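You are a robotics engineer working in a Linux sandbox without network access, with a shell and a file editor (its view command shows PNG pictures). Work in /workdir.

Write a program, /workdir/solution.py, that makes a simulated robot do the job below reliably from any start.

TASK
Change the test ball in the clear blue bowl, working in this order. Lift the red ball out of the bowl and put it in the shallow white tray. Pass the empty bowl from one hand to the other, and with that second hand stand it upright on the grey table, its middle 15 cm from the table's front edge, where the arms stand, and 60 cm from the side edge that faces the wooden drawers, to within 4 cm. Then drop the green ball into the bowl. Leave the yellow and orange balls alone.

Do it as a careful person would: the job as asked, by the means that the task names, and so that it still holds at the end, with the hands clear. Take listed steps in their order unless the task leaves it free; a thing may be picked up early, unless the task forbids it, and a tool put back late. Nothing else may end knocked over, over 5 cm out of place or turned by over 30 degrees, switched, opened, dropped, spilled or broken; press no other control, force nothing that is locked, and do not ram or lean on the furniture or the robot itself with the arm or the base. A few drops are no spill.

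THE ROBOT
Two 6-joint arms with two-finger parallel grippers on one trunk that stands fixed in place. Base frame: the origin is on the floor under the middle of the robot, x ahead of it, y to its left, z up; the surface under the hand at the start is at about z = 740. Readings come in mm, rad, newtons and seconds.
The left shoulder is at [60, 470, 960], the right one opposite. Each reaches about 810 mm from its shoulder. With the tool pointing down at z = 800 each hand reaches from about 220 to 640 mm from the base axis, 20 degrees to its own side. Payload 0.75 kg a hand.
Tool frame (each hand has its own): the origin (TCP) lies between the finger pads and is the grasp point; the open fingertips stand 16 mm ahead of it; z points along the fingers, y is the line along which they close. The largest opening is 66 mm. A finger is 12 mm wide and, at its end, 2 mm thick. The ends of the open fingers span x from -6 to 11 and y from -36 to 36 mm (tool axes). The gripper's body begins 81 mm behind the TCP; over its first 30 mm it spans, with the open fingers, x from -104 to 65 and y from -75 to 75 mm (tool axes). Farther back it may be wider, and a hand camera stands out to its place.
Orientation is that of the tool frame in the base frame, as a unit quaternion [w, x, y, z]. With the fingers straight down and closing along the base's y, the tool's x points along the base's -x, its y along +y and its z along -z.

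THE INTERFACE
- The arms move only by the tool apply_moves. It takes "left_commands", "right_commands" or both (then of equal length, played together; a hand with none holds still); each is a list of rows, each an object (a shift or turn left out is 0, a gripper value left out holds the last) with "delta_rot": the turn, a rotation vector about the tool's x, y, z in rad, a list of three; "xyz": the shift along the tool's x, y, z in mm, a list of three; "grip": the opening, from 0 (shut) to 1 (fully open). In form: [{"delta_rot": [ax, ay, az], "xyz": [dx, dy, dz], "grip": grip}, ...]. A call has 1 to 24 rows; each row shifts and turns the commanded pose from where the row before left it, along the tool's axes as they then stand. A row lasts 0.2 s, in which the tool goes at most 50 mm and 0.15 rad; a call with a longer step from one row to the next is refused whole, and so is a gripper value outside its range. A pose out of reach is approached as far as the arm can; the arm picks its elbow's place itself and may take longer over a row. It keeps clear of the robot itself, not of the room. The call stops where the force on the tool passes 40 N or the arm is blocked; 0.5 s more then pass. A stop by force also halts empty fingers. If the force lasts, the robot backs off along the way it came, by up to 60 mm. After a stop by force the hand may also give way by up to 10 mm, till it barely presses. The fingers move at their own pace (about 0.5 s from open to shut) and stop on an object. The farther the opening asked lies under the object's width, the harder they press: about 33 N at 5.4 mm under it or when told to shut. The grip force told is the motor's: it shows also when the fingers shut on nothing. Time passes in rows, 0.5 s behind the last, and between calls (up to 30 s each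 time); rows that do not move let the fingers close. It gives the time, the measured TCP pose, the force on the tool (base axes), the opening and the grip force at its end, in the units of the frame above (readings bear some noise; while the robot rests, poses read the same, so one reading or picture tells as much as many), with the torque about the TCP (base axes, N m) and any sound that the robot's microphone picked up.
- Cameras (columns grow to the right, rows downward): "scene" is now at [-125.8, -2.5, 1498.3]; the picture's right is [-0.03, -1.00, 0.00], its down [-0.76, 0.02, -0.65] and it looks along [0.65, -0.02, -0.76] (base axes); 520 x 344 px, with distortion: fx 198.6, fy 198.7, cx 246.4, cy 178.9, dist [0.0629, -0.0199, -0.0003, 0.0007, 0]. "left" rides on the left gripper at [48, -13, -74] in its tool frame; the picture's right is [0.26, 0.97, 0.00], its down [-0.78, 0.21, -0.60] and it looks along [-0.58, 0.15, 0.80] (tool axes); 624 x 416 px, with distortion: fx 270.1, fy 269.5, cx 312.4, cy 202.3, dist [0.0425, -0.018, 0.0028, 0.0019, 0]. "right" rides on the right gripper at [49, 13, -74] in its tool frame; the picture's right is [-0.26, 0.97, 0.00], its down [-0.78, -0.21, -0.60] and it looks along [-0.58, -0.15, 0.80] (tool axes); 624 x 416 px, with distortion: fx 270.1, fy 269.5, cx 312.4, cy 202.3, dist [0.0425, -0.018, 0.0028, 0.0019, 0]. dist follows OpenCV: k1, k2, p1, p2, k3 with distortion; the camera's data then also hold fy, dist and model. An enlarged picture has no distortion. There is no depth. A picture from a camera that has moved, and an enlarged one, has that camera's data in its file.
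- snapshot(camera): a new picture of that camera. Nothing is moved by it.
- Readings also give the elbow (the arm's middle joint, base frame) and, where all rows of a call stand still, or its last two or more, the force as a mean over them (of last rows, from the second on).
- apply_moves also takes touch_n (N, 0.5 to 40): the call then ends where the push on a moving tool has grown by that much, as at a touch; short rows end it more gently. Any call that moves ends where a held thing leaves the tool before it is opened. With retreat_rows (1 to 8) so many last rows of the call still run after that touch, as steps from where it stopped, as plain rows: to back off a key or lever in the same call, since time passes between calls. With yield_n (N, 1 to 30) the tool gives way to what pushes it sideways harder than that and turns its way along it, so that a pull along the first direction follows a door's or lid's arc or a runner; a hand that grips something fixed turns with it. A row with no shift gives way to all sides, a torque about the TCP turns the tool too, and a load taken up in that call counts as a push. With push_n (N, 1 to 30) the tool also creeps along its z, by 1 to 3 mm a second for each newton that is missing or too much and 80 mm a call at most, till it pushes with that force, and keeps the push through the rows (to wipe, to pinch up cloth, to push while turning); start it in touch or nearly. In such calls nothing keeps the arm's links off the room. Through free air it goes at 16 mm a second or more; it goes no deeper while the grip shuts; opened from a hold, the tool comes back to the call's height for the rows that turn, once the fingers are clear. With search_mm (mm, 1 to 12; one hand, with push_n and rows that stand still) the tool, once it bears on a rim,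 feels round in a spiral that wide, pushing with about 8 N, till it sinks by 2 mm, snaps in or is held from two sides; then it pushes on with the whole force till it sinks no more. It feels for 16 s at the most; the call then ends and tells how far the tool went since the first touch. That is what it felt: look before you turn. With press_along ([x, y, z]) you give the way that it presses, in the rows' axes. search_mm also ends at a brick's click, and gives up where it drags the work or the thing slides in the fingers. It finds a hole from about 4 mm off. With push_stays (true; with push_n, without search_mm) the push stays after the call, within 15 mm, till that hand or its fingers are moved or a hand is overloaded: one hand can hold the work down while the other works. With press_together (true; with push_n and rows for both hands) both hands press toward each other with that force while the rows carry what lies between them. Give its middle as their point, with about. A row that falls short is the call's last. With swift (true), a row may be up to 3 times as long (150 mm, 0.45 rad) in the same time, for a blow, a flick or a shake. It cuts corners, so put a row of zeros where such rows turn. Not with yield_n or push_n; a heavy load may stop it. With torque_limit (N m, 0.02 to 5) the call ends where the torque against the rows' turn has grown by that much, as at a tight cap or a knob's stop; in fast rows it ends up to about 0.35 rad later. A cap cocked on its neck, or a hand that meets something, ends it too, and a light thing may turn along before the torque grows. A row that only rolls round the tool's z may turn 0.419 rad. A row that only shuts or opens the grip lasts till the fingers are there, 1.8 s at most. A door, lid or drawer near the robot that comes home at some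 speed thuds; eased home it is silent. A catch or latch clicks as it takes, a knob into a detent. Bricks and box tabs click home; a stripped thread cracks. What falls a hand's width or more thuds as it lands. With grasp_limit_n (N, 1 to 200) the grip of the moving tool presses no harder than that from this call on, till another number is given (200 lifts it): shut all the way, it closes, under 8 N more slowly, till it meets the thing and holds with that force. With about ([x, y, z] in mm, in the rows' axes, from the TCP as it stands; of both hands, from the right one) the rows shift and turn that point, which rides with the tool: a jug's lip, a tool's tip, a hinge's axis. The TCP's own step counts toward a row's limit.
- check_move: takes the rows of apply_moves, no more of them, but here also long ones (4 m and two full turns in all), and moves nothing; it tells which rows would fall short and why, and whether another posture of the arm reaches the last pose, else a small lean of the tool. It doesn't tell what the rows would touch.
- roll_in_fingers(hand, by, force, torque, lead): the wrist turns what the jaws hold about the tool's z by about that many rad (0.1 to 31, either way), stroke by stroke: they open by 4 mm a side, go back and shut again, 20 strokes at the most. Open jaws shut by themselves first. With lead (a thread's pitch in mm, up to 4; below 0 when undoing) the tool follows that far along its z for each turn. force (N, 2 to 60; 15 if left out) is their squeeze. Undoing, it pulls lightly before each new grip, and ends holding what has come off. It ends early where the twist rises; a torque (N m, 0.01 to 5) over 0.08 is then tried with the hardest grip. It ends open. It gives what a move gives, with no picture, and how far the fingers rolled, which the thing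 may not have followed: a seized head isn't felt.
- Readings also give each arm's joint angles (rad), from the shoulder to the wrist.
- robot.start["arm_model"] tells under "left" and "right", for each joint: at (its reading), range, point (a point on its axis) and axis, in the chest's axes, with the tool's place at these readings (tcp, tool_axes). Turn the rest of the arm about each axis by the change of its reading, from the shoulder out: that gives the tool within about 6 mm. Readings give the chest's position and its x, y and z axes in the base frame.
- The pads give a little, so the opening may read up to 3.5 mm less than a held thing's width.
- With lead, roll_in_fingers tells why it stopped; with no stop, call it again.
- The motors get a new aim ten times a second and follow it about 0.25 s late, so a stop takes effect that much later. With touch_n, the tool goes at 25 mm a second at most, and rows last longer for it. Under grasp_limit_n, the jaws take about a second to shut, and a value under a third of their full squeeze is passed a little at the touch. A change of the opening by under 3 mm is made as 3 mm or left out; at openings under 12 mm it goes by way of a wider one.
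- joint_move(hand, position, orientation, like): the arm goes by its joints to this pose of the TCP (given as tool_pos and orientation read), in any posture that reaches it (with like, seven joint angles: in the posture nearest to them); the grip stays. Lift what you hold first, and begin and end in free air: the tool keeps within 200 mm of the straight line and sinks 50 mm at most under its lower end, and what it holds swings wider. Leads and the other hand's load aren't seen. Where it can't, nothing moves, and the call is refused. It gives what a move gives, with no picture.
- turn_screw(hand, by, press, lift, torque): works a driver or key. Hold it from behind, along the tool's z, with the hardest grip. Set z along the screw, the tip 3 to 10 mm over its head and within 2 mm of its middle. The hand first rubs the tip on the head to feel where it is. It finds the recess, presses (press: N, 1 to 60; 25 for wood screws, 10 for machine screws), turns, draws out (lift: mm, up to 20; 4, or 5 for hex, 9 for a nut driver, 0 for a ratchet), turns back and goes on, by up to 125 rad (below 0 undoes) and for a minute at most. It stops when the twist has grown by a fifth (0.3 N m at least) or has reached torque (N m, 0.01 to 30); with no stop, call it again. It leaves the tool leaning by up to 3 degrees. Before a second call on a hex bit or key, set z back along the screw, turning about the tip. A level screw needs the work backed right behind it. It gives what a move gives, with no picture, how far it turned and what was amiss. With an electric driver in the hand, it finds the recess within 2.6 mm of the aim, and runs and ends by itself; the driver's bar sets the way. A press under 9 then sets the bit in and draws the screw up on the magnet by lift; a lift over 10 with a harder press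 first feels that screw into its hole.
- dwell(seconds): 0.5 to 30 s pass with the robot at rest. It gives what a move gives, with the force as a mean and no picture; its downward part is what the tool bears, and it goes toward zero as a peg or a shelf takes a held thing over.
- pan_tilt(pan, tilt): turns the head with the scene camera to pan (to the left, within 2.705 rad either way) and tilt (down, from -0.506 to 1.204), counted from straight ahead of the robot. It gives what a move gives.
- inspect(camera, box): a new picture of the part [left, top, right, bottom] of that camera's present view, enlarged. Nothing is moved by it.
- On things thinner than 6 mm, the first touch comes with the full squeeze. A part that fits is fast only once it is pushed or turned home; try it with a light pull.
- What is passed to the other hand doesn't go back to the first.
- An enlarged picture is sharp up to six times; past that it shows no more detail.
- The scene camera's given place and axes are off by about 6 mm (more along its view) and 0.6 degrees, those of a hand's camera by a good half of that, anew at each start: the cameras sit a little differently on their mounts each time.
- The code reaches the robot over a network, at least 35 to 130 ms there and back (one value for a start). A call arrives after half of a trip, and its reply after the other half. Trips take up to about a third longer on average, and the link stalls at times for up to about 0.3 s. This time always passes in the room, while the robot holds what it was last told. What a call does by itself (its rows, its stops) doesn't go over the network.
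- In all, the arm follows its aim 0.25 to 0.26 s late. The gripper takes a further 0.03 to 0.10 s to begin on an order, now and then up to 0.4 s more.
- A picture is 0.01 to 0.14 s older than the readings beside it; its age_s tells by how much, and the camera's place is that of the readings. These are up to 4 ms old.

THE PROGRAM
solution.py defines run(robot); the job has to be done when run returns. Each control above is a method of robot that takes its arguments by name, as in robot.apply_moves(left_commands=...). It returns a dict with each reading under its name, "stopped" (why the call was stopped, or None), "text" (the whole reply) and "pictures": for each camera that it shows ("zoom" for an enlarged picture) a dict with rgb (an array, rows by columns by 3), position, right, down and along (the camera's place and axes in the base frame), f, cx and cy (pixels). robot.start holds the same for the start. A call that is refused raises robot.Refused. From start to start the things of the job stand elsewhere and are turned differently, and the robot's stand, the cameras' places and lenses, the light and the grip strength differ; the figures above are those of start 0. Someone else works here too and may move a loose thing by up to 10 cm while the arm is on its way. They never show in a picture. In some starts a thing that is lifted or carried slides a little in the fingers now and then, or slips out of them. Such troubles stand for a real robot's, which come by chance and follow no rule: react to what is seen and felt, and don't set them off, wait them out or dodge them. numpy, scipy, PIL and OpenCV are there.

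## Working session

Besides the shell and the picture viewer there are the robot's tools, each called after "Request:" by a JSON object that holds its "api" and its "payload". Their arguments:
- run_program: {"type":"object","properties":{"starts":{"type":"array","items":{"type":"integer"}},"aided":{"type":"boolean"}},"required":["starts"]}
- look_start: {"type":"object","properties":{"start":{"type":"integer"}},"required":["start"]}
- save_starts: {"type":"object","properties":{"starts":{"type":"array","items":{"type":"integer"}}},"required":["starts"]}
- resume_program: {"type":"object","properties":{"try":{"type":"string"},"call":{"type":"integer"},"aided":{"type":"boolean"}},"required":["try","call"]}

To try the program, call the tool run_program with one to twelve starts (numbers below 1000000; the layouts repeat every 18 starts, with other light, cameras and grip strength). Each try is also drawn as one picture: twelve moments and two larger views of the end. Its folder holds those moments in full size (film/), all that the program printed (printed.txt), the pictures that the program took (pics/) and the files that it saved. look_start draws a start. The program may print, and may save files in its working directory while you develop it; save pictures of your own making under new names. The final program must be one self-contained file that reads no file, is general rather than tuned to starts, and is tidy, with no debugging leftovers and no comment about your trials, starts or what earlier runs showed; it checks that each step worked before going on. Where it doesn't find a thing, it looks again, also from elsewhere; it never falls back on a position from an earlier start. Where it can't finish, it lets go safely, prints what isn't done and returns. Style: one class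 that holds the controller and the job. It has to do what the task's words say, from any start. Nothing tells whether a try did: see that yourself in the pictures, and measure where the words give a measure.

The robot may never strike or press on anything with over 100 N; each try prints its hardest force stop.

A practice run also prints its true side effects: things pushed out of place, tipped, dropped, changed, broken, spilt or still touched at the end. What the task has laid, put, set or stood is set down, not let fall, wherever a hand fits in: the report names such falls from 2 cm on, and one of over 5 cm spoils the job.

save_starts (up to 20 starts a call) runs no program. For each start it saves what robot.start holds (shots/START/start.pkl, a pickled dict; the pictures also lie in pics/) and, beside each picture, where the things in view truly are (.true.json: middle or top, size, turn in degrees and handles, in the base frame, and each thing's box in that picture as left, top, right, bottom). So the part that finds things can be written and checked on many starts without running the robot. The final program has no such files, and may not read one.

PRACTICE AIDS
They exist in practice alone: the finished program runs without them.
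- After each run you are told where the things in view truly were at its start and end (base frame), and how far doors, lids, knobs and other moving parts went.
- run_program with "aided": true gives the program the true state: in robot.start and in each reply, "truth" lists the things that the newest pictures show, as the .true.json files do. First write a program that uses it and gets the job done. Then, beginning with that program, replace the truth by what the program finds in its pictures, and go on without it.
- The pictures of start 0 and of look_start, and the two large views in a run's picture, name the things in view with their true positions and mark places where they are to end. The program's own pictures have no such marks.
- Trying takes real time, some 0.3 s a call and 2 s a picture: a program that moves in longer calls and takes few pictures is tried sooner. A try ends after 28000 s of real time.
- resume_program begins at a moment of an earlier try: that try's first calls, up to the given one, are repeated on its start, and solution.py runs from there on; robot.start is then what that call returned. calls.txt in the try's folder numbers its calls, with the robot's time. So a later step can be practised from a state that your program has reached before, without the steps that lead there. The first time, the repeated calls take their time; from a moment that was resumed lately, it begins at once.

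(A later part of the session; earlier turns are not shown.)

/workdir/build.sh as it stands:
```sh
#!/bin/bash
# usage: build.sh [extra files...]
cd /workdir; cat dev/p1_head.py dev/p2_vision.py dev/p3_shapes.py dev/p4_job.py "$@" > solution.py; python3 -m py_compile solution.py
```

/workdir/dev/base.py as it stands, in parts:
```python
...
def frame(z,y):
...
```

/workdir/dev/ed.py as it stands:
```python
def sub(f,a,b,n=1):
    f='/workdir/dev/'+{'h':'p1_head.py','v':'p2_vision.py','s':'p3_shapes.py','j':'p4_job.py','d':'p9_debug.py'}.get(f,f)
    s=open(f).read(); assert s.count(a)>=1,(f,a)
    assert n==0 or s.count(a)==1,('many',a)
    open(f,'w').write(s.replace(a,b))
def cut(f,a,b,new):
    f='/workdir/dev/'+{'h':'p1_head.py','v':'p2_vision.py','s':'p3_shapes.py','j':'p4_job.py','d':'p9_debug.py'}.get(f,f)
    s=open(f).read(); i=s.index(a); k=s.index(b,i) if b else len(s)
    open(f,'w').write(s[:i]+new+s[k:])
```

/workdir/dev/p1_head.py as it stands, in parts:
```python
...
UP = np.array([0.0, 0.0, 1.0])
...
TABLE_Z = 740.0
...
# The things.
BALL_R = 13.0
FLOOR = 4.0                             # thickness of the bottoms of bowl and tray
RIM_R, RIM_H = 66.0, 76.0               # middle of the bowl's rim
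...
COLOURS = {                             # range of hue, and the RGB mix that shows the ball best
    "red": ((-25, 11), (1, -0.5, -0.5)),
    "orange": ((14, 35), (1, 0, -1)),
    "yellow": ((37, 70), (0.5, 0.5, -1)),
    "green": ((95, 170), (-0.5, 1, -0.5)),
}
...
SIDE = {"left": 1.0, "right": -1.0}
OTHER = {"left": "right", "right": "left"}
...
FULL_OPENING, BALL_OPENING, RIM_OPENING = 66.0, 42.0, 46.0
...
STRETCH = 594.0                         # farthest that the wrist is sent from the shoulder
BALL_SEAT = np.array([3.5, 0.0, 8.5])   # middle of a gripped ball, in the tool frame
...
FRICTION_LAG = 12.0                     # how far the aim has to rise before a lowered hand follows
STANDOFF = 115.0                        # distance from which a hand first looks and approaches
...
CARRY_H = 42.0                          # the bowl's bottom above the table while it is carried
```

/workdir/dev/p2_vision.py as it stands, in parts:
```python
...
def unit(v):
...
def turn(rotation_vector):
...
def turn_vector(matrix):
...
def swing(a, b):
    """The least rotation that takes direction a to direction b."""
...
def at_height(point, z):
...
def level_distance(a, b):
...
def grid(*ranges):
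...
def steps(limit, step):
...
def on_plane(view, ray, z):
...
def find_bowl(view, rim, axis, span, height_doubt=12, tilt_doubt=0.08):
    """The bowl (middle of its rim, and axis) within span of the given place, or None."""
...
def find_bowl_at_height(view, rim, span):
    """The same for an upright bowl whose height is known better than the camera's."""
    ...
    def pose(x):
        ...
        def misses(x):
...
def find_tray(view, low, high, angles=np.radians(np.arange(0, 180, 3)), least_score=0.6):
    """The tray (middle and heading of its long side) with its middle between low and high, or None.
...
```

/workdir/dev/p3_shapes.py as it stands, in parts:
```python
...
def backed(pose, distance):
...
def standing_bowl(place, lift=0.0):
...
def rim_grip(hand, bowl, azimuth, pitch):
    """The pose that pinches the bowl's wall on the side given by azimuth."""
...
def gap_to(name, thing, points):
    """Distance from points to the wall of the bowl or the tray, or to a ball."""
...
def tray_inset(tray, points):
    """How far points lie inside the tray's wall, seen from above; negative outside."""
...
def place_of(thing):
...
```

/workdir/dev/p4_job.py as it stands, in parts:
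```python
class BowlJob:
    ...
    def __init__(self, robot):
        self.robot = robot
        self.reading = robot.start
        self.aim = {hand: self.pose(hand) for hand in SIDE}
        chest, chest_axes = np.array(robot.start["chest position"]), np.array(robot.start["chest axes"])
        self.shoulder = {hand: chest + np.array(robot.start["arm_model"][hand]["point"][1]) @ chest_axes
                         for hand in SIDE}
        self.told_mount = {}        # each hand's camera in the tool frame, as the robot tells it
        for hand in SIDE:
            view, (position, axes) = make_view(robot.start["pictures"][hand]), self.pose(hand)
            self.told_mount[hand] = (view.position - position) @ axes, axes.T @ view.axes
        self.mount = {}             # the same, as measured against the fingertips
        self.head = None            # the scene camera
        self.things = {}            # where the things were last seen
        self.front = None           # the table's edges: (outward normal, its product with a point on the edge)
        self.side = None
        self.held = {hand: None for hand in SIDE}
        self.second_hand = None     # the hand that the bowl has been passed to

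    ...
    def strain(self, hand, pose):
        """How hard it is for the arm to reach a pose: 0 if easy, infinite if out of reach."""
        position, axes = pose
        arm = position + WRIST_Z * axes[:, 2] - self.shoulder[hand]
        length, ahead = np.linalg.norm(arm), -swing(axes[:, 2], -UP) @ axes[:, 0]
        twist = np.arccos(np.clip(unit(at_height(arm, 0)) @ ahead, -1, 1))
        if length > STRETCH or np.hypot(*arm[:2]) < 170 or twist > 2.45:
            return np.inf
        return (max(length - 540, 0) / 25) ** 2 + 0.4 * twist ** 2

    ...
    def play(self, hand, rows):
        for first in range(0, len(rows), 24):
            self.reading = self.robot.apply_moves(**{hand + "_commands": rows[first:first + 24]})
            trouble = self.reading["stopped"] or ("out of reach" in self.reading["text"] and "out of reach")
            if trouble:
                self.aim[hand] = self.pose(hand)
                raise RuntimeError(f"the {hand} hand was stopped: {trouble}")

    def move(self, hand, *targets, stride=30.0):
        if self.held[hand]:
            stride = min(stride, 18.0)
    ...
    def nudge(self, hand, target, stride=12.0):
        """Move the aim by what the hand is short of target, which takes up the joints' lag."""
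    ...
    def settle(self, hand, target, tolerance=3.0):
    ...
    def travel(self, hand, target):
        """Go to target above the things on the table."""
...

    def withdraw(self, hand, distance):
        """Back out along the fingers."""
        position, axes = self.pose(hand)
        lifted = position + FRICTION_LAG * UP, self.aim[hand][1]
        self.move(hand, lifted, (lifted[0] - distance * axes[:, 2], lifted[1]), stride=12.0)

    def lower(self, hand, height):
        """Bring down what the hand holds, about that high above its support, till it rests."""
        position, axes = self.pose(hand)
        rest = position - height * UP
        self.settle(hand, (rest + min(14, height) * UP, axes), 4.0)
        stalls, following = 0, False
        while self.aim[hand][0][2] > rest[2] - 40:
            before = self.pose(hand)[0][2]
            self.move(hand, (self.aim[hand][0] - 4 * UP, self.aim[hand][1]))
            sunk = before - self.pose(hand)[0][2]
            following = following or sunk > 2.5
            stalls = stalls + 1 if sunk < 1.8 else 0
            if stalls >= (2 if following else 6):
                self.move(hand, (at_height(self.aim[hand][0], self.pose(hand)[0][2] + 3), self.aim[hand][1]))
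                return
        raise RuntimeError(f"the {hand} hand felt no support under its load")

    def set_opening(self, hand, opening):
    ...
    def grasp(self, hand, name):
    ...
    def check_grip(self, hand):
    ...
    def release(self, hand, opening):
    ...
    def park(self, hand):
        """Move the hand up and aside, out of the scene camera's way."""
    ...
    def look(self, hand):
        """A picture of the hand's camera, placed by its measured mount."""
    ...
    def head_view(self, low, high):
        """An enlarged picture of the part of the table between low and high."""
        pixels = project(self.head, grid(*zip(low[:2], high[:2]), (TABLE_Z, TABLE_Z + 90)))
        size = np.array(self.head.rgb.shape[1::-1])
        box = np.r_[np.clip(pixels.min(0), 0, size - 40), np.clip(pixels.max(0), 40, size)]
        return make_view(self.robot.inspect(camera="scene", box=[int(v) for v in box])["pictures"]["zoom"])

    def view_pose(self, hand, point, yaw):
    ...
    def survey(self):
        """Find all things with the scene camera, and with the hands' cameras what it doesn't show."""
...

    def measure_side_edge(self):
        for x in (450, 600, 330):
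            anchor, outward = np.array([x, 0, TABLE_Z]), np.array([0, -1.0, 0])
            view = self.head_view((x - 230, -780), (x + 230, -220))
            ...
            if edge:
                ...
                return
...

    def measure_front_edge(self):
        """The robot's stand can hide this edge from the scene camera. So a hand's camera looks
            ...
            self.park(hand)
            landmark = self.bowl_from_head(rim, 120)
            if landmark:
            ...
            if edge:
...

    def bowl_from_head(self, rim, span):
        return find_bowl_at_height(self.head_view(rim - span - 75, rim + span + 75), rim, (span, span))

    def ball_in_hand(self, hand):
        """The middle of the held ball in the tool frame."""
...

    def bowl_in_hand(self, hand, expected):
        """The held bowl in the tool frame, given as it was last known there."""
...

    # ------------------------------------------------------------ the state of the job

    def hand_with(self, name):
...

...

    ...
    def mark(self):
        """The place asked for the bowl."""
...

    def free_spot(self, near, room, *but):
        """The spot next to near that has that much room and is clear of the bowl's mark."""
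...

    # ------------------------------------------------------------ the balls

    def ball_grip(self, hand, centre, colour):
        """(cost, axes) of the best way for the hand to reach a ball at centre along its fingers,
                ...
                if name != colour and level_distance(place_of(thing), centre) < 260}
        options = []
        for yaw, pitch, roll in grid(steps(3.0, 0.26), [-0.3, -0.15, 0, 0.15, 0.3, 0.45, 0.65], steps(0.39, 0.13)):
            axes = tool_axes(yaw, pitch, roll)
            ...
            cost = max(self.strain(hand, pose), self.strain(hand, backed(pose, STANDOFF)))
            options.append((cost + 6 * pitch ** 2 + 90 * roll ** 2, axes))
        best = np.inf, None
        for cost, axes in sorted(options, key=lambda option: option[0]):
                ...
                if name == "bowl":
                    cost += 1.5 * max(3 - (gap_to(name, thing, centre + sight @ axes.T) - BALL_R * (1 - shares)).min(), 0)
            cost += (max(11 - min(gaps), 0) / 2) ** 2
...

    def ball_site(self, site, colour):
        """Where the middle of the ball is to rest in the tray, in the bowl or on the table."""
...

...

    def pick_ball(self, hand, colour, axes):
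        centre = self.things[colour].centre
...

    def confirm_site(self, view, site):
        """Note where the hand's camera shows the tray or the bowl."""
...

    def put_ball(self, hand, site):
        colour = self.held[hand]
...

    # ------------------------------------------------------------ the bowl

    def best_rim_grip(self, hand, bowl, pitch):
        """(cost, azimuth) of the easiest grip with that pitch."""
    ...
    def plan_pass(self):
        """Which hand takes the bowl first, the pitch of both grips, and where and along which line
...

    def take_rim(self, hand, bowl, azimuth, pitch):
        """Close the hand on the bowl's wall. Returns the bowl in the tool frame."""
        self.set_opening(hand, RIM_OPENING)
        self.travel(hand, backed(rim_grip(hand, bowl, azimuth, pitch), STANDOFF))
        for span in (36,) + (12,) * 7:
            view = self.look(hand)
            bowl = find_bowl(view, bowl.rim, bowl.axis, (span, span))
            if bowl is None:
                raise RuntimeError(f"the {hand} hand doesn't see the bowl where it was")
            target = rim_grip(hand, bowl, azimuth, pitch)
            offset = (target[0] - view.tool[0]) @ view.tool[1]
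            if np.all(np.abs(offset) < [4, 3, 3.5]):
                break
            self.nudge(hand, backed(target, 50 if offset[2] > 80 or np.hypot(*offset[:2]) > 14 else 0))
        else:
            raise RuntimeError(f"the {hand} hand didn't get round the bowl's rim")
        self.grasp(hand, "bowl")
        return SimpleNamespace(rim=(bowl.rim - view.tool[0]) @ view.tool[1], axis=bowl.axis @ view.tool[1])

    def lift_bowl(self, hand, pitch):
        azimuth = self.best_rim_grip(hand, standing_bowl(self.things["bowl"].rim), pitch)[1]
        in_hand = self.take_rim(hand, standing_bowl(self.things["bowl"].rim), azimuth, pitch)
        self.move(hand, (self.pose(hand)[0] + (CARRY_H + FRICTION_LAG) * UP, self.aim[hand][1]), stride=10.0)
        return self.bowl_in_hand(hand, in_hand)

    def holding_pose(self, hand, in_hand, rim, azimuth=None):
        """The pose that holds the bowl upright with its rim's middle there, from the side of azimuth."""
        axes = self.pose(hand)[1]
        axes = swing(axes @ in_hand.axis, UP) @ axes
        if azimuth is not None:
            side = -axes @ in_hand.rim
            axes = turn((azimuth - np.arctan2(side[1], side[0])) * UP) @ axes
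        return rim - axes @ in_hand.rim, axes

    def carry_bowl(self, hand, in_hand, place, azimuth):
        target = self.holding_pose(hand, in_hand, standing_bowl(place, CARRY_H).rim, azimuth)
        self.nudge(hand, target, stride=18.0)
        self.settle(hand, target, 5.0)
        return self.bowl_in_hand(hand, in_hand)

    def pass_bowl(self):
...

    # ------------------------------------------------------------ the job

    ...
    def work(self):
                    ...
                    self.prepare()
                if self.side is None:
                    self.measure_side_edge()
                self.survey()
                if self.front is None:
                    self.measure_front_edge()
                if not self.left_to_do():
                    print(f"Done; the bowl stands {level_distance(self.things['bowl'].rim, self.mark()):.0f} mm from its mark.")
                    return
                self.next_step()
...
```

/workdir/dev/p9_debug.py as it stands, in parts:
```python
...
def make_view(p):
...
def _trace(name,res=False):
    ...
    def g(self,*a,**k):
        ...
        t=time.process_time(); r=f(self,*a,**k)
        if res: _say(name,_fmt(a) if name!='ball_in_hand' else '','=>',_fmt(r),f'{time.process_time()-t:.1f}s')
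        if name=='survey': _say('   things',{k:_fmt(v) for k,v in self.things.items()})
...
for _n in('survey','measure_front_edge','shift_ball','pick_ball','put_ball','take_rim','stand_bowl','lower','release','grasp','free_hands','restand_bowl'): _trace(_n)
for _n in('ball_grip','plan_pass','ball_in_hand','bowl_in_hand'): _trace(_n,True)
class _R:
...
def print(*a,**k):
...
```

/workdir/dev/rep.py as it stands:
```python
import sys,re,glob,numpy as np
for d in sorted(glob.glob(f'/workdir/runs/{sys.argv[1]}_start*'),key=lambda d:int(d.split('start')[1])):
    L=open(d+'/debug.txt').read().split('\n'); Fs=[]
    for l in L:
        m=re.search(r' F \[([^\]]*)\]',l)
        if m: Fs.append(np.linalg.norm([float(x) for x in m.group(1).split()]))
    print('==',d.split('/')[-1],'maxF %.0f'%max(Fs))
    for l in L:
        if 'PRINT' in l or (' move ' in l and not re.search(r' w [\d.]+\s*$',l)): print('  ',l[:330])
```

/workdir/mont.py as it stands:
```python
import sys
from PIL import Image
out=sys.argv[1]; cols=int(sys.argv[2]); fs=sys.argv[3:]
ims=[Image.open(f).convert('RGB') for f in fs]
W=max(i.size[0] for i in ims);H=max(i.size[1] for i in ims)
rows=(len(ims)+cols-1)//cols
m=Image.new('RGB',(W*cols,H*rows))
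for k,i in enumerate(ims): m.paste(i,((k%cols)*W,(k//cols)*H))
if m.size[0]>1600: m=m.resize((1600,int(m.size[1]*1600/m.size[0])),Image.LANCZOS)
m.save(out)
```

View /tmp/m.png

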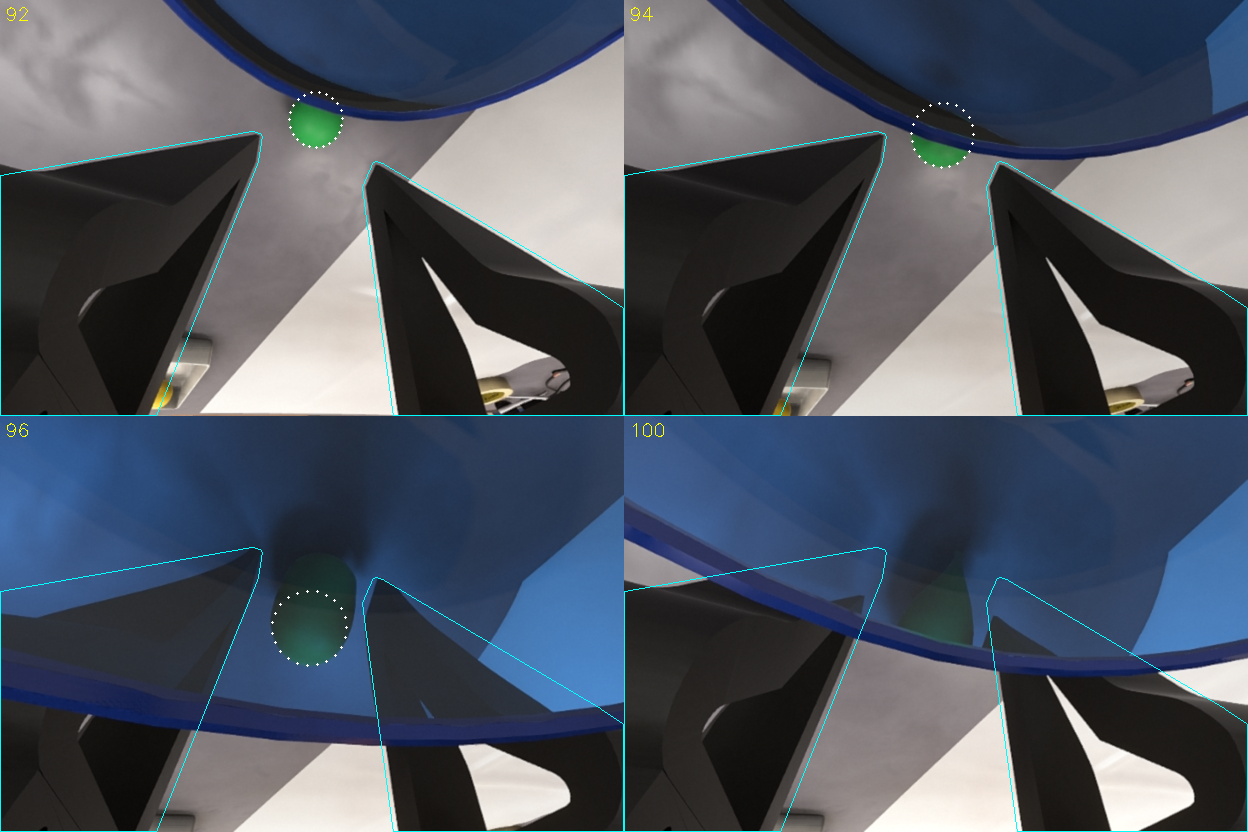

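```bash
cd /workdir && python3 - <<'E'
exec(open('dev/ed.py').read())
sub('h','BALL_R = 13.0','BALL_R = 13.0')
sub('j','''        self.head = None            # the scene camera
''','''        self.head = None            # the scene camera
        self.head_shift = np.zeros(3)
        self.stretch = STRETCH
        self.misses = []            # grips on balls that failed: (hand, ball's place, tool axes)
''')
sub('j','length > STRETCH','length > self.stretch')
sub('j','''            trouble = self.reading["stopped"] or ("out of reach" in self.reading["text"] and "out of reach")
            if trouble:
                self.aim[hand] = self.pose(hand)
                raise RuntimeError(f"the {hand} hand was stopped: {trouble}")
''','''            trouble = self.reading["stopped"]
            if not trouble and "out of reach" in self.reading["text"]:
                trouble, self.stretch = "out of reach", max(self.stretch - 10, STRETCH - 30)
            if trouble:
                self.aim[hand] = self.pose(hand)
                raise RuntimeError(f"the {hand} hand was stopped: {trouble}")
''')
sub('j','''(TABLE_Z, TABLE_Z + 90)))''','''(TABLE_Z, TABLE_Z + 110)))''')
sub('j','''        return make_view(self.robot.inspect(camera="scene", box=[int(v) for v in box])["pictures"]["zoom"])
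''','''        view = make_view(self.robot.inspect(camera="scene", box=[int(v) for v in box])["pictures"]["zoom"])
        view.position += self.head_shift
        return view

    def bowl_view(self, rim, span):
        return self.head_view(rim - span - RIM_R, rim + span + RIM_R)
''')
sub('j','''    def measure_side_edge(self):
''','''    def scale_head(self):
        """Correct the scene camera's distance from the table by the bowl's known size."""
        rim = self.things["bowl"].rim
        view = self.bowl_view(rim, 50)
        bowl = find_bowl(view, rim, UP, (20, 20), 24)
        if bowl is None:
            raise RuntimeError("the bowl isn't where it was seen")
        self.head_shift += on_plane(view, unit(bowl.rim - view.position), TABLE_Z + RIM_H) - bowl.rim

    def measure_side_edge(self):
''')
sub('j','self.bowl_from_head(rim, 120)','find_bowl_at_height(self.bowl_view(rim, 120), rim, (120, 120))')
cut('j','    def bowl_from_head','    def ball_in_hand','')
cut('j','    def bowl_in_hand','    # ------------------------------------------------------------ the state','''    def held_bowl(self, hand, in_hand):
        """The held bowl as the scene camera shows it; if that is hidden, as the arm reckons it."""
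        self.check_grip(hand)
        position, axes = self.pose(hand)
        reckoned = SimpleNamespace(rim=position + axes @ in_hand.rim, axis=axes @ in_hand.axis)
        return find_bowl(self.bowl_view(reckoned.rim, 50), reckoned.rim, reckoned.axis, (44, 44), 24, 0.2) or reckoned

''')
sub('j','''cost += 1.5 * max(3 -''','''cost += 6 * max(3 -''')
sub('j','''            options.append((cost + 6 * pitch ** 2 + 90 * roll ** 2, axes))
''','''            cost += 25 * sum(np.linalg.norm(turn_vector(axes.T @ other)) < 0.6 for other in failed)
            options.append((cost + 6 * pitch ** 2 + 90 * roll ** 2, axes))
''')
sub('j','''        options = []
        for yaw, pitch, roll''','''        failed = [axes for who, place, axes in self.misses if who == hand and level_distance(place, centre) < 15]
        options = []
        for yaw, pitch, roll''')
cut('j','    def ball_site','    def pick_ball','''    def tray_spot(self, colour):
        """The place in the tray that is farthest from its walls and the other balls."""
        tray = self.things["tray"]
        spots = tray.centre + grid(steps(24, 4), steps(8, 4), [FLOOR + BALL_R]) @ turn(tray.angle * UP).T
        gaps = [tray_inset(tray, spots)] + [0.8 * gap_to(name, thing, spots) for name, thing in self.things.items()
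                                            if name in COLOURS and name != colour]
        return spots[(np.min(gaps, 0) + 0.05 * np.minimum(gaps, 60).sum(0)).argmax()]

    def plan_put(self, hand, colour, site):
        """(cost, axes, the ball's middle) for letting go of it in the tray, in the bowl or on the table."""
        if site == "bowl":
            floor = at_height(self.things["bowl"].rim, TABLE_Z + FLOOR + BALL_R)
            choices = [(cost, floor + drop * UP) for cost, drop in ((0, 10), (5, 18), (14, 35))]
        elif site == "tray":
            choices = [(0, self.tray_spot(colour))]
        else:
            choices = [(0, self.free_spot(colour) + BALL_R * UP)]
        plans = [(extra, *self.ball_grip(hand, centre, colour), centre) for extra, centre in choices]
        return min(((extra + cost, axes, centre) for extra, cost, axes, centre in plans), key=lambda plan: plan[0])

    def shift_ball(self, colour, site):
        """Take the ball to the site. Where one hand can pick it up and only the other reaches the
        site, take it to a free spot between them instead."""
        puts = {hand: self.plan_put(hand, colour, site) for hand in SIDE}
        relay_cost = min(put[0] for put in puts.values()) + 40
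        hand = self.hand_with(colour)
        if hand is None:
            picks = {hand: self.ball_grip(hand, self.things[colour].centre, colour) for hand in SIDE}
            costs = {hand: picks[hand][0] + min(puts[hand][0], relay_cost) for hand in SIDE}
            hand = min(SIDE, key=costs.get)
            if not np.isfinite(costs[hand]):
                raise RuntimeError(f"the {colour} ball or the {site} is out of reach")
            self.misses.append((hand, self.things[colour].centre, picks[hand][1]))
            self.pick_ball(hand, colour, picks[hand][1])
            self.misses.pop()
        if puts[hand][0] >= relay_cost:
            site, puts[hand] = "table", self.plan_put(hand, colour, "table")
        self.put_ball(hand, site, *puts[hand][1:])

''')
cut('j','    def put_ball','    # ------------------------------------------------------------ the bowl','''    def put_ball(self, hand, site, axes, centre):
        if axes is None:
            raise RuntimeError(f"there is no place for the ball in the {hand} hand's reach")
        self.travel(hand, backed((centre - axes @ BALL_SEAT, axes), STANDOFF))
        if site != "table":
            centre = centre + self.confirm_site(self.look(hand), site)
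        self.nudge(hand, backed((centre - axes @ BALL_SEAT, axes), 50))
        position = centre - axes @ self.ball_in_hand(hand)
        if site == "bowl":
            self.settle(hand, (position, axes))
        else:
            self.nudge(hand, (position + 16 * UP, axes))
            self.lower(hand, self.pose(hand)[0][2] - position[2])
        self.check_grip(hand)
        self.release(hand, BALL_OPENING - 4)
        self.withdraw(hand, 90)

''')
cut('j','    def free_spot','    # ------------------------------------------------------------ the balls','''    def free_spot(self, colour):
        """A spot for that ball in reach of both hands, clear of the things and of the bowl's mark."""
        between = np.array([340, 0, TABLE_Z])
        spots = between + grid(steps(160, 10), steps(200, 10), [0])
        room = np.minimum(self.room(spots, colour), level_distance(spots, self.mark()) - RIM_R)
        return spots[(10 * np.maximum(60 - room, 0) + level_distance(spots, between)).argmin()]

''')
cut('j','    def take_rim','    # ------------------------------------------------------------ the job','''    def take_rim(self, hand, bowl, azimuth, pitch):
        """Close the hand on the bowl's wall. Returns the bowl in the tool frame."""
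        self.set_opening(hand, RIM_OPENING)
        self.travel(hand, backed(rim_grip(hand, bowl, azimuth, pitch), STANDOFF))
        for span, tilt_doubt in ((40, 0.08),) + ((12, 0.03),) * 7:
            view = self.look(hand)
            bowl = find_bowl(view, bowl.rim, bowl.axis, (span, span), 12, tilt_doubt)
            if bowl is None:
                raise RuntimeError(f"the {hand} hand doesn't see the bowl where it was")
            target = rim_grip(hand, bowl, azimuth, pitch)
            offset = (target[0] - view.tool[0]) @ view.tool[1]
            if np.all(np.abs(offset) < [7, 3.5, 4.5]):
                break
            self.nudge(hand, backed(target, 45 if offset[2] > 80 or np.hypot(*offset[:2]) > 16 else 0))
        else:
            raise RuntimeError(f"the {hand} hand didn't get round the bowl's rim")
        self.grasp(hand, "bowl")
        return SimpleNamespace(rim=(bowl.rim - view.tool[0]) @ view.tool[1], axis=bowl.axis @ view.tool[1])

    def lift_bowl(self, hand, pitch):
        bowl = standing_bowl(self.things["bowl"].rim)
        in_hand = self.take_rim(hand, bowl, self.best_rim_grip(hand, bowl, pitch)[1], pitch)
        self.move(hand, (self.pose(hand)[0] + (CARRY_H + FRICTION_LAG) * UP, self.aim[hand][1]), stride=10.0)
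        return in_hand

    def carry_bowl(self, hand, in_hand, place, azimuth, tolerance):
        """Hold the bowl upright above place, from the side of azimuth. Returns it as last seen."""
        goal, bowl = standing_bowl(place, CARRY_H).rim, self.held_bowl(hand, in_hand)
        for _ in range(4):
            position, axes = self.pose(hand)
            lever, change = axes @ in_hand.rim, swing(bowl.axis, UP)
            side = -change @ lever
            change = turn((azimuth - np.arctan2(side[1], side[0])) * UP) @ change
            self.nudge(hand, (position + goal - bowl.rim + lever - change @ lever, change @ axes), stride=18.0)
            bowl = self.held_bowl(hand, in_hand)
            if level_distance(bowl.rim, goal) < tolerance and abs(bowl.rim[2] - goal[2]) < 12 and bowl.axis[2] > 0.998:
                break
        return bowl

    def pass_bowl(self):
        first, first_pitch, second_pitch, spot, azimuth = self.plan_pass()
        second = OTHER[first]
        bowl = self.carry_bowl(first, self.lift_bowl(first, first_pitch), spot, azimuth, 15)
        in_hand = self.take_rim(second, bowl, azimuth + np.pi, second_pitch)
        self.check_grip(first)
        self.second_hand = second
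        self.release(first, RIM_OPENING)
        self.withdraw(first, 90)
        self.park(first)
        self.stand_bowl(second, in_hand, second_pitch)

    def restand_bowl(self):
        hand, places = self.second_hand, (self.things["bowl"].rim, self.mark())
        cost, pitch = min((sum(self.best_rim_grip(hand, standing_bowl(place), pitch)[0] for place in places)
                           + 8 * pitch ** 2, pitch) for pitch in np.arange(-1, 4) * 0.27)
        if not np.isfinite(cost):
            raise RuntimeError(f"the bowl is out of the {hand} hand's reach")
        self.stand_bowl(hand, self.lift_bowl(hand, pitch), pitch)

    def stand_bowl(self, hand, in_hand, pitch):
        place = self.mark()
        bowl = self.carry_bowl(hand, in_hand, place, self.best_rim_grip(hand, standing_bowl(place), pitch)[1], 6)
        self.lower(hand, bowl.rim[2] - RIM_H - TABLE_Z)
        self.release(hand, RIM_OPENING)
        self.withdraw(hand, 80)

''')
sub('j','''                if self.side is None:
                    self.measure_side_edge()
                self.survey()
                if self.front is None:
                    self.measure_front_edge()
''','''                self.survey()
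                if self.front is None:
                    self.scale_head()
                    self.measure_side_edge()
                    self.measure_front_edge()
''')
sub('d',"'ball_in_hand','bowl_in_hand'","'ball_in_hand','held_bowl'")
sub('d',"if name!='ball_in_hand' else ''","if name not in('ball_in_hand','held_bowl') else ''")
E
./build.sh dev/p9_debug.py
```

```text
(no output)
```

Request:
{"api": "run_program", "payload": {"starts": [1,6,7,8,9,10], "aided": true}}

```text
start 1: the program ran to its end; ended at 143 s after 105 calls; force stops 0; side effects: none; picture: runs/012_start1/film.png
truly, at the start (base frame, mm): ball middle [410.0, -148.0, 757.0], turned -90.0 degrees; ball tray middle [410.0, -308.0, 752.0], turned -90.0 degrees; bowl middle [410.0, -148.0, 778.0], turned -90.0 degrees; table front strip top [370.0, 118.0, 740.0], turned -90.0 degrees; ball middle [422.0, 15.0, 753.0], turned -9.0 degrees; ball middle [392.0, -348.0, 757.0], turned -90.0 degrees; ball middle [428.0, -348.0, 757.0], turned -90.0 degrees
truly, at the end (base frame, mm): ball middle [403.0, -278.0, 757.0], turned 77.0 degrees; ball tray middle [408.0, -309.0, 752.0], turned -90.0 degrees; bowl middle [384.0, 110.0, 778.0], turned -85.0 degrees; ball middle [382.0, 114.0, 757.0], turned -25.0 degrees; ball middle [390.0, -349.0, 757.0], turned -90.0 degrees; ball middle [426.0, -349.0, 757.0], turned -90.0 degrees
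Done; the bowl stands 6 mm from its mark.

start 6: the program ran to its end; ended at 137 s after 106 calls; force stops 0; side effects: none; picture: runs/012_start6/film.png
truly, at the start (base frame, mm): ball middle [360.0, -143.0, 757.0], turned -90.0 degrees; ball tray middle [360.0, -303.0, 752.0], turned -90.0 degrees; bowl middle [360.0, -143.0, 778.0], turned -90.0 degrees; table front strip top [320.0, 168.0, 740.0], turned -90.0 degrees; ball middle [428.0, 8.0, 753.0], turned 24.0 degrees; ball middle [342.0, -343.0, 757.0], turned -90.0 degrees; ball middle [378.0, -343.0, 757.0], turned -90.0 degrees
truly, at the end (base frame, mm): ball middle [350.0, -282.0, 757.0], turned 137.0 degrees; ball tray middle [358.0, -304.0, 752.0], turned -90.0 degrees; bowl middle [333.0, 163.0, 778.0], turned -98.0 degrees; table front strip top [320.0, 168.0, 740.0], turned -90.0 degrees; ball middle [333.0, 166.0, 757.0], turned 24.0 degrees; ball middle [376.0, -344.0, 757.0], turned -90.0 degrees; ball middle [340.0, -344.0, 757.0], turned -90.0 degrees
Done; the bowl stands 3 mm from its mark.

start 7: the program ran to its end; ended at 211 s after 105 calls; force stops 0; side effects: red ball is still touched; picture: runs/012_start7/film.png
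truly, at the start (base frame, mm): ball middle [460.0, 90.0, 757.0], turned -90.0 degrees; ball tray middle [460.0, -70.0, 752.0], turned -90.0 degrees; bowl middle [460.0, 90.0, 778.0], turned -90.0 degrees; table front strip top [420.0, 218.0, 740.0], turned -90.0 degrees; ball middle [520.0, 200.0, 753.0], turned -90.0 degrees; ball middle [442.0, -110.0, 757.0], turned -90.0 degrees; ball middle [478.0, -110.0, 757.0], turned -90.0 degrees
truly, at the end (base frame, mm): ball middle [454.0, -6.0, 869.0], turned -27.0 degrees; ball tray middle [460.0, -70.0, 752.0], turned -90.0 degrees; bowl middle [460.0, 90.0, 778.0], turned -90.0 degrees; table front strip top [420.0, 218.0, 740.0], turned -90.0 degrees; ball middle [520.0, 200.0, 753.0], turned -90.0 degrees; ball middle [442.0, -110.0, 757.0], turned -90.0 degrees; ball middle [478.0, -110.0, 757.0], turned -90.0 degrees; plastic table sheet middle [775.0, 150.0, 741.0], its own corners [[559.0, 662.0, 740.0], [556.0, -380.0, 740.0], [1004.0, -379.0, 740.0], [1005.0, 487.0, 740.0]], 100% lying open
Setback: the tray isn't where it was seen
Setback: the tray isn't where it was seen
Setback: the tray isn't where it was seen
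Setback: the tray isn't where it was seen
Setback: the tray isn't where it was seen
Setback: the tray isn't where it was seen
Setback: the tray isn't where it was seen
Setback: the tray isn't where it was seen
Setback: the tray isn't where it was seen
Setback: the tray isn't where it was seen
Setback: the tray isn't where it was seen
Setback: the tray isn't where it was seen
Not done: put the red ball in the tray; pass the bowl to the other hand; stand the bowl on its mark; drop the green ball into the bowl

start 8: the program ran to its end; ended at 142 s after 112 calls; force stops 0; side effects: none; picture: runs/012_start8/film.png
truly, at the start (base frame, mm): ball middle [410.0, 16.0, 757.0], turned -90.0 degrees; ball tray middle [410.0, -144.0, 752.0], turned -90.0 degrees; bowl middle [410.0, 16.0, 778.0], turned -90.0 degrees; table front strip top [370.0, 118.0, 740.0], turned -90.0 degrees; ball middle [486.0, 224.0, 753.0], turned -120.0 degrees; ball middle [392.0, -184.0, 757.0], turned -90.0 degrees; ball middle [428.0, -184.0, 757.0], turned -90.0 degrees
truly, at the end (base frame, mm): ball middle [405.0, -126.0, 757.0], turned -163.0 degrees; ball tray middle [408.0, -145.0, 752.0], turned -90.0 degrees; bowl middle [384.0, 116.0, 778.0], turned -99.0 degrees; table front strip top [370.0, 118.0, 740.0], turned -90.0 degrees; ball middle [386.0, 117.0, 757.0], turned -135.0 degrees; ball middle [390.0, -185.0, 757.0], turned -90.0 degrees; ball middle [426.0, -185.0, 757.0], turned -90.0 degrees
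Done; the bowl stands 1 mm from its mark.

start 9: the program ran to its end; ended at 147 s after 108 calls; force stops 0; side effects: none; picture: runs/012_start9/film.png
truly, at the start (base frame, mm): ball middle [460.0, 76.0, 757.0], turned -90.0 degrees; ball tray middle [460.0, -84.0, 752.0], turned -90.0 degrees; bowl middle [460.0, 76.0, 778.0], turned -90.0 degrees; table front strip top [420.0, 118.0, 740.0], turned -90.0 degrees; ball middle [461.0, 256.0, 753.0], turned -141.0 degrees; ball middle [442.0, -124.0, 757.0], turned -90.0 degrees; ball middle [478.0, -124.0, 757.0], turned -90.0 degrees
truly, at the end (base frame, mm): ball middle [455.0, -60.0, 757.0], turned -151.0 degrees; ball tray middle [455.0, -78.0, 752.0], turned -90.0 degrees; bowl middle [431.0, 110.0, 778.0], turned -81.0 degrees; table front strip top [420.0, 118.0, 740.0], turned -90.0 degrees; ball middle [430.0, 108.0, 757.0], turned -156.0 degrees; ball middle [436.0, -117.0, 757.0], turned -90.0 degrees; ball middle [472.0, -117.0, 757.0], turned -90.0 degrees
Done; the bowl stands 2 mm from its mark.

start 10: the program ran to its end; ended at 183 s after 130 calls; force stops 0; side effects: none; picture: runs/012_start10/film.png
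truly, at the start (base frame, mm): ball middle [410.0, -208.0, 757.0], turned -90.0 degrees; ball tray middle [410.0, -368.0, 752.0], turned -90.0 degrees; bowl middle [410.0, -208.0, 778.0], turned -90.0 degrees; table front strip top [370.0, 168.0, 740.0], turned -90.0 degrees; ball middle [369.0, -36.0, 753.0], turned 128.0 degrees; ball middle [392.0, -408.0, 757.0], turned -90.0 degrees; ball middle [428.0, -408.0, 757.0], turned -90.0 degrees
truly, at the end (base frame, mm): ball middle [398.0, -353.0, 757.0], turned 106.0 degrees; ball tray middle [409.0, -368.0, 752.0], turned -90.0 degrees; bowl middle [384.0, 157.0, 778.0], turned -103.0 degrees; table front strip top [370.0, 168.0, 740.0], turned -90.0 degrees; ball middle [380.0, 155.0, 757.0], turned 142.0 degrees; ball middle [391.0, -408.0, 757.0], turned -90.0 degrees; ball middle [427.0, -408.0, 757.0], turned -90.0 degrees
Done; the bowl stands 5 mm from its mark.
```

```bash
cd /workdir && python3 dev/rep.py 012 | grep -v "tray isn"; grep -A12 -m1 "put_ball" runs/012_start7/debug.txt | cut -c1-200; echo; grep -A32 -m1 "put_ball" runs/012_start9/debug.txt | cut -c1-230; grep "shift_ball\|ball_grip\|put_ball" runs/012_start10/debug.txt | cut -c1-170; python3 dev/show.py 012_start7 $(grep "find_tray.*tool" runs/012_start7/debug.txt | head -2 | sed 's/.*#\([0-9]*\).*/\1/')
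```

```text
== 012_start1 maxF 30
   [ 141.8 #105] PRINT Done; the bowl stands 6 mm from its mark.
== 012_start6 maxF 27
   [ 136.1 #106] PRINT Done; the bowl stands 3 mm from its mark.
== 012_start7 maxF 30
   [ 211.2 #105] PRINT Not done: put the red ball in the tray; pass the bowl to the other hand; stand the bowl on its mark; drop the green ball into the bowl
== 012_start8 maxF 33
   [ 141.0 #112] PRINT Done; the bowl stands 1 mm from its mark.
== 012_start9 maxF 29
   [ 145.8 #108] PRINT Done; the bowl stands 2 mm from its mark.
== 012_start10 maxF 26
   [ 182.0 #130] PRINT Done; the bowl stands 5 mm from its mark.
[  33.3 #26] put_ball [left tray R(x[-0.26 -0.92  0.3 ] z[ 0.05 -0.32 -0.95]) [458. -46. 757.]]
[  33.3 #27]       move left 14 pos [451.7  -3.2 873.2] lag [-1.4  0.4  0.2] F [-18.4  18.3  -0.4] w 22.8  
[  33.3 #27]    TRUTH [('ball', [452.0, -7.0, 871.0], 27)]
[  36.6 #28]    TRUTH [('ball', [453.0, -8.0, 871.0], 27)]
[  36.6 #28]     find_tray  -> None 0.0s tool [452.6  -3.5 873.9]
[  36.6 #28] PRINT Setback: the tray isn't where it was seen
[  36.6 #28] free_hands []
[  36.6 #28] release [right 42.00]
[  36.6 #29]       move right 5 pos [ 391.2 -339.6 1047.3] lag [ 1.2  0.4 -2.7] F [11.   4.1  5. ] w 41.6  
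[  38.3 #30]       move left 6 pos [449.    4.7 890.2] lag [ -2.   -0.4 -22.3] F [ 15.4 -16.6  -3.2] w 22.8  
[  38.3 #30]    TRUTH [('ball', [450.0, 1.0, 888.0], 26)]
[  40.1 #31]       move left 22 pos [ 393.   338.2 1042.4] lag [ 3.  -1.8 -7.6] F [13.6 -4.9  2.3] w 22.8  
[  40.1 #31]    TRUTH [('ball', [389.0, 338.0, 1036.0], 10)]

[  34.9 #26] put_ball [left tray R(x[-0.46  0.78 -0.43] z[ 0.22 -0.38 -0.9 ]) [476. -62. 757.]]
[  34.9 #27]       move left 15 pos [452.8 -16.8 872.3] lag [2.4 1.6 2.6] F [-6.5  7.3  2.3] w 22.8  
[  34.9 #27]    TRUTH [('ball', [453.0, -18.0, 862.0], 16)]
[  38.5 #28]     find_tray  -> <centre=[460. -84. 740.] angle=95.74 score=0.45> 0.0s tool [453.3 -15.9 872. ]
[  38.5 #29]       move left 7 pos [447.9 -44.  808.9] lag [1.6 2.4 0.3] F [-13.5  16.9   3.6] w 22.8  
[  38.5 #29]    TRUTH [('ball', [448.0, -45.0, 799.0], 16)]
[  40.8 #30]     find_balls [red] -> [<centre=[448.1 -42.4 798.9] score=0.44>] 0.0s tool [448.5 -42.9 808.5]
[  40.8 #30] ball_in_hand  => [ 4.6 -0.1  8.4] 0.0s
[  40.8 #31]       move left 4 pos [462.3 -65.9 782.4] lag [3.6 0.9 0.1] F [-17.7  22.8   3.8] w 22.8  
[  40.8 #31]    TRUTH [('ball', [462.0, -68.0, 772.0], 17)]
[  42.5 #31] lower [left 15.79]
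[  42.5 #32]       move left 2 pos [462.4 -67.1 782.4] lag [ 3.7 -0.3  4.1] F [ 4.2 -3.8  4. ] w 22.8  
[  42.5 #32]    TRUTH [('ball', [462.0, -69.0, 772.0], 17)]
[  43.5 #33]       move left 2 pos [461.5 -66.2 776.8] lag [2.8 0.6 2.5] F [-7.1 10.7  4.2] w 22.8  
[  43.5 #33]    TRUTH [('ball', [461.0, -68.0, 767.0], 17)]
[  44.6 #34]       move left 2 pos [462.1 -66.6 774.1] lag [3.4 0.2 3.8] F [-1.4  3.2  5.1] w 22.8  
[  44.6 #34]    TRUTH [('ball', [462.0, -68.0, 764.0], 17)]
[  45.6 #35]       move left 2 pos [461.2 -65.8 768.4] lag [2.5 1.  2.1] F [-7.8  9.9  4.8] w 22.8  
[  45.6 #35]    TRUTH [('ball', [461.0, -67.0, 758.0], 17)]
[  46.7 #36]       move left 2 pos [461.9 -66.7 766.2] lag [3.2 0.1 3.9] F [-3.1  5.1  4.5] w 22.8  
[  46.7 #36]    TRUTH [('ball', [462.0, -68.0, 756.0], 17), ('ball t', [461.0, -85.0, 752.0], 0), ('ball', [479.0, -125.0, 757.0], 0), ('ball', [443.0, -125.0, 757.0], 0)]
[  47.8 #37]       move left 2 pos [462.4 -67.8 766.1] lag [ 3.7 -1.   7.8] F [-4.3  5.8  7.3] w 22.8  
[  47.8 #37]    TRUTH [('ball', [462.0, -69.0, 756.0], 17), ('ball t', [461.0, -86.0, 752.0], 0), ('ball', [479.0, -126.0, 757.0], 0), ('ball', [443.0, -126.0, 757.0], 0)]
[  48.9 #38]       move left 2 pos [463.4 -68.8 766. ] lag [ 4.7 -2.  11.7] F [-12.7  16.8  10.8] w 22.8  
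[  48.9 #38]    TRUTH [('ball', [463.0, -70.0, 756.0], 17), ('ball t', [462.0, -87.0, 752.0], 0), ('ball', [480.0, -127.0, 757.0], 0), ('ball', [444.0, -127.0, 757.0], 0)]
[  49.9 #39]       move left 2 pos [462.8 -68.1 766.1] lag [ 4.1 -1.3 -2.9] F [0.4 0.1 1.7] w 22.8  
[  49.9 #39]    TRUTH [('ball', [462.0, -70.0, 756.0], 17)]
[  51.0 #39] release [left 38.00]
[  51.0 #40]       move left 5 pos [460.3 -66.  764.4] lag [ 1.6  0.8 -4.6] F [-3.9  4.3  1.7] w 37.7  
[  51.0 #40]    TRUTH [('ball', [462.0, -69.0, 757.0], 17)]
[  52.7 #41]       move left 10 pos [438.7 -31.1 834.7] lag [ -1.5   0.8 -22.5] F [ 14.1 -19.7  -5.9] w 37.7  
[  52.7 #41]    TRUTH [('ball', [455.0, -60.0, 757.0], 22), ('ball t', [455.0, -78.0, 752.0], 0), ('ball', [436.0, -117.0, 757.0], 6), ('ball', [472.0, -117.0, 757.0], 5)]
[  55.3 #41] survey []
[  42.5 #27] shift_ball [red tray]
[  42.5 #27] ball_grip [left [ 422. -358.  757.] red] => [inf None] 0.1s
[  42.5 #27] ball_grip [right [ 422. -358.  757.] red] => [0.04 R(x[-1.  0.  0.] z[ 0.  0. -1.])] 0.1s
[  42.5 #27] ball_grip [left [ 424.  -217.5  757. ] red] => [inf None] 0.1s
[  42.5 #27] ball_grip [right [ 424.  -217.5  757. ] red] => [6.11 R(x[ 0.96 -0.28  0.  ] z[ 0.  0. -1.])] 0.3s
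[  59.8 #38] put_ball [right tray R(x[-1.  0.  0.] z[ 0.  0. -1.]) [ 422. -358.  757.]]
[ 148.7 #107] shift_ball [green bowl]
[ 148.7 #107] ball_grip [left [395.3 146.9 767. ] green] => [0.85 R(x[-0.71  0.7   0.  ] z[ 0.  0. -1.])] 0.1s
[ 148.7 #107] ball_grip [left [395.3 146.9 775. ] green] => [0.00 R(x[-0.71  0.7   0.  ] z[ 0.  0. -1.])] 0.1s
[ 148.7 #107] ball_grip [left [395.3 146.9 792. ] green] => [0.00 R(x[-0.71  0.7   0.  ] z[ 0.  0. -1.])] 0.1s
[ 148.7 #107] ball_grip [right [395.3 146.9 767. ] green] => [99.33 R(x[-0.87 -0.23 -0.43] z[ 0.29  0.47 -0.83])] 0.1s
[ 148.7 #107] ball_grip [right [395.3 146.9 775. ] green] => [85.11 R(x[-0.87 -0.23 -0.43] z[ 0.29  0.47 -0.83])] 0.1s
[ 148.7 #107] ball_grip [right [395.3 146.9 792. ] green] => [41.50 R(x[-0.4  -0.69 -0.61] z[ 0.31  0.52 -0.8 ])] 0.1s
[ 148.7 #107] ball_grip [left [380.7 -44.7 753. ] green] => [0.65 R(x[-0.48  0.82 -0.3 ] z[ 0.15 -0.25 -0.96])] 0.1s
[ 148.7 #107] ball_grip [right [380.7 -44.7 753. ] green] => [0.13 R(x[-0.51 -0.86  0.  ] z[ 0.  0. -1.])] 0.1s
[ 165.7 #118] put_ball [left bowl R(x[-0.71  0.7   0.  ] z[ 0.  0. -1.]) [395.3 146.9 767. ]]
```

View /tmp/m.png

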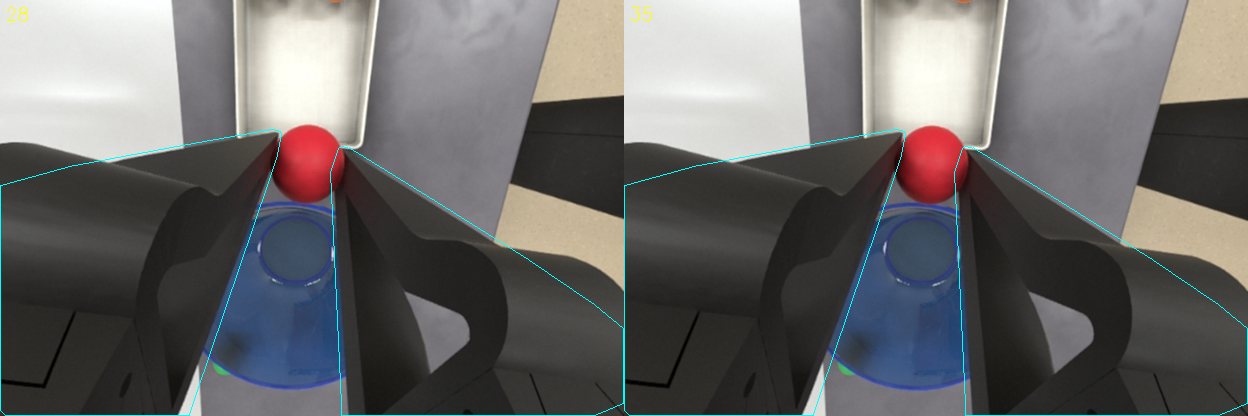

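```bash
cd /workdir && grep -B1 -A28 "measure_front_edge" runs/012_start10/debug.txt | grep -v "move\|TRUTH" | cut -c1-200 | head -14; python3 - <<'E'
exec(open('dev/ed.py').read())
cut('j','    def withdraw','    def lower','''    def withdraw(self, hand, distance):
        """Rise till the fingers are off whatever they rest on, then back out along them."""
        (position, axes), aim_axes = self.pose(hand), self.aim[hand][1]
        for rise in (14, 21, 28):
            if self.pose(hand)[0][2] < position[2] + 3:
                self.move(hand, (at_height(self.aim[hand][0], position[2] + rise), aim_axes), stride=12.0)
        self.move(hand, (self.aim[hand][0] - distance * axes[:, 2], aim_axes), stride=12.0)

''')
cut('j','    def confirm_site','    # ------------------------------------------------------------ the bowl','''    def site_shift(self, hand, site, shift, span):
        """How far the hand's camera shows the tray or the bowl from its noted place. It is sought
        within span of the given shift."""
        view, known = self.look(hand), self.things[site]
        place = place_of(known) + shift
        if site == "bowl":
            seen = find_bowl(view, place, UP, (span, span))
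        else:
            seen = find_tray(view, place - span, place + span, known.angle + steps(0.2, 0.05), 0.1 + span / 200)
        if seen is None:
            raise RuntimeError(f"the {site} isn't where it was seen")
        return place_of(seen) - place_of(known)

    def put_ball(self, hand, site, axes, centre):
        if axes is None:
            raise RuntimeError(f"there is no place for the ball in the {hand} hand's reach")
        shift = np.zeros(3)
        self.travel(hand, backed((centre - axes @ BALL_SEAT, axes), STANDOFF + 50 * (site == "tray")))
        if site != "table":
            shift = self.site_shift(hand, site, shift, 44)
        self.nudge(hand, backed((centre + shift - axes @ BALL_SEAT, axes), 70))
        if site != "table":
            shift = self.site_shift(hand, site, shift, 18)
        position = centre + shift - axes @ self.ball_in_hand(hand)
        if site == "bowl":
            self.settle(hand, (position, axes))
        else:
            self.nudge(hand, (position + 16 * UP, axes))
            self.lower(hand, self.pose(hand)[0][2] - position[2])
        self.check_grip(hand)
        self.release(hand, BALL_OPENING - 4)
        self.withdraw(hand, 80)

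''')
sub('j','''            cost += 25 * sum(''','''            if "tray" in near and tray_inset(near["tray"], centre) > 0:      # the camera sees a corner
                cost += 3 * np.cos(2 * (yaw - near["tray"].angle)) ** 2
            cost += 25 * sum(''')
E
cat > dev/rep.py <<'E'
import sys,re,glob,ast,numpy as np
sys.path.insert(0,'/workdir/dev')
for d in sorted(glob.glob(f'/workdir/runs/{sys.argv[1]}_start*'),key=lambda d:int(d.split('start')[1])):
    L=open(d+'/debug.txt').read().split('\n'); Fs=[]
    for l in L:
        m=re.search(r' F \[([^\]]*)\]',l)
        if m: Fs.append(np.linalg.norm([float(x) for x in m.group(1).split()]))
    tr=[re.search(r'score=([\d.]+)|None',l).group(0)[-4:] for l in L if 'find_tray' in l and 'tool' in l]
    print('==',d.split('/')[-1],'maxF %.0f'%max(Fs),'tray',tr[:6])
    for l in L:
        if 'PRINT' in l and 'Done' not in l or (' move ' in l and not re.search(r' w [\d.]+\s*$',l)): print('  ',l[:400])
E
./build.sh dev/p9_debug.py
```

```text
[  22.1 #17]     find_edge  -> <normal=[ -0.5 -57.3   0. ] distance=454.00 score=321.45> 0.3s 
[  22.1 #17] measure_front_edge []
[  27.5 #20]     find_bowl  -> <rim=[ 413.7 -212.6  813.6] axis=[-1.2  1.6 57.3] score=0.88> 0.1s tool [ 438.2 -260.5  977.8]
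[  31.4 #22]     find_bowl  -> <rim=[ 421.8 -217.   815.4] axis=[-0.4  0.1 57.3] score=0.47> 0.2s 
[  37.5 #25]     find_bowl  -> <rim=[ 410.  -209.9  821.8] axis=[ 2.   2.2 57.2] score=0.69> 0.2s tool [409.3 -90.  939.5]
[  42.5 #27]     find_bowl  -> <rim=[ 422.1 -217.1  815.1] axis=[-0.3  0.1 57.3] score=0.47> 0.1s 
[  42.5 #27]     find_edge  -> <normal=[-57.2  -3.2   0. ] distance=170.00 score=87.92> 0.3s tool [409.3 -90.  939.5]
[  42.5 #27]    MARK [400.2 146.4 740. ]
[  42.5 #27] shift_ball [red tray]
[  42.5 #27] ball_grip [left [ 422. -358.  757.] red] => [inf None] 0.1s
[  42.5 #27] ball_grip [right [ 422. -358.  757.] red] => [0.04 R(x[-1.  0.  0.] z[ 0.  0. -1.])] 0.1s
[  42.5 #27] ball_grip [left [ 424.  -217.5  757. ] red] => [inf None] 0.1s
[  42.5 #27] ball_grip [right [ 424.  -217.5  757. ] red] => [6.11 R(x[ 0.96 -0.28  0.  ] z[ 0.  0. -1.])] 0.3s
[  42.5 #27] pick_ball [right red R(x[ 0.96 -0.28  0.  ] z[ 0.  0. -1.])]
```

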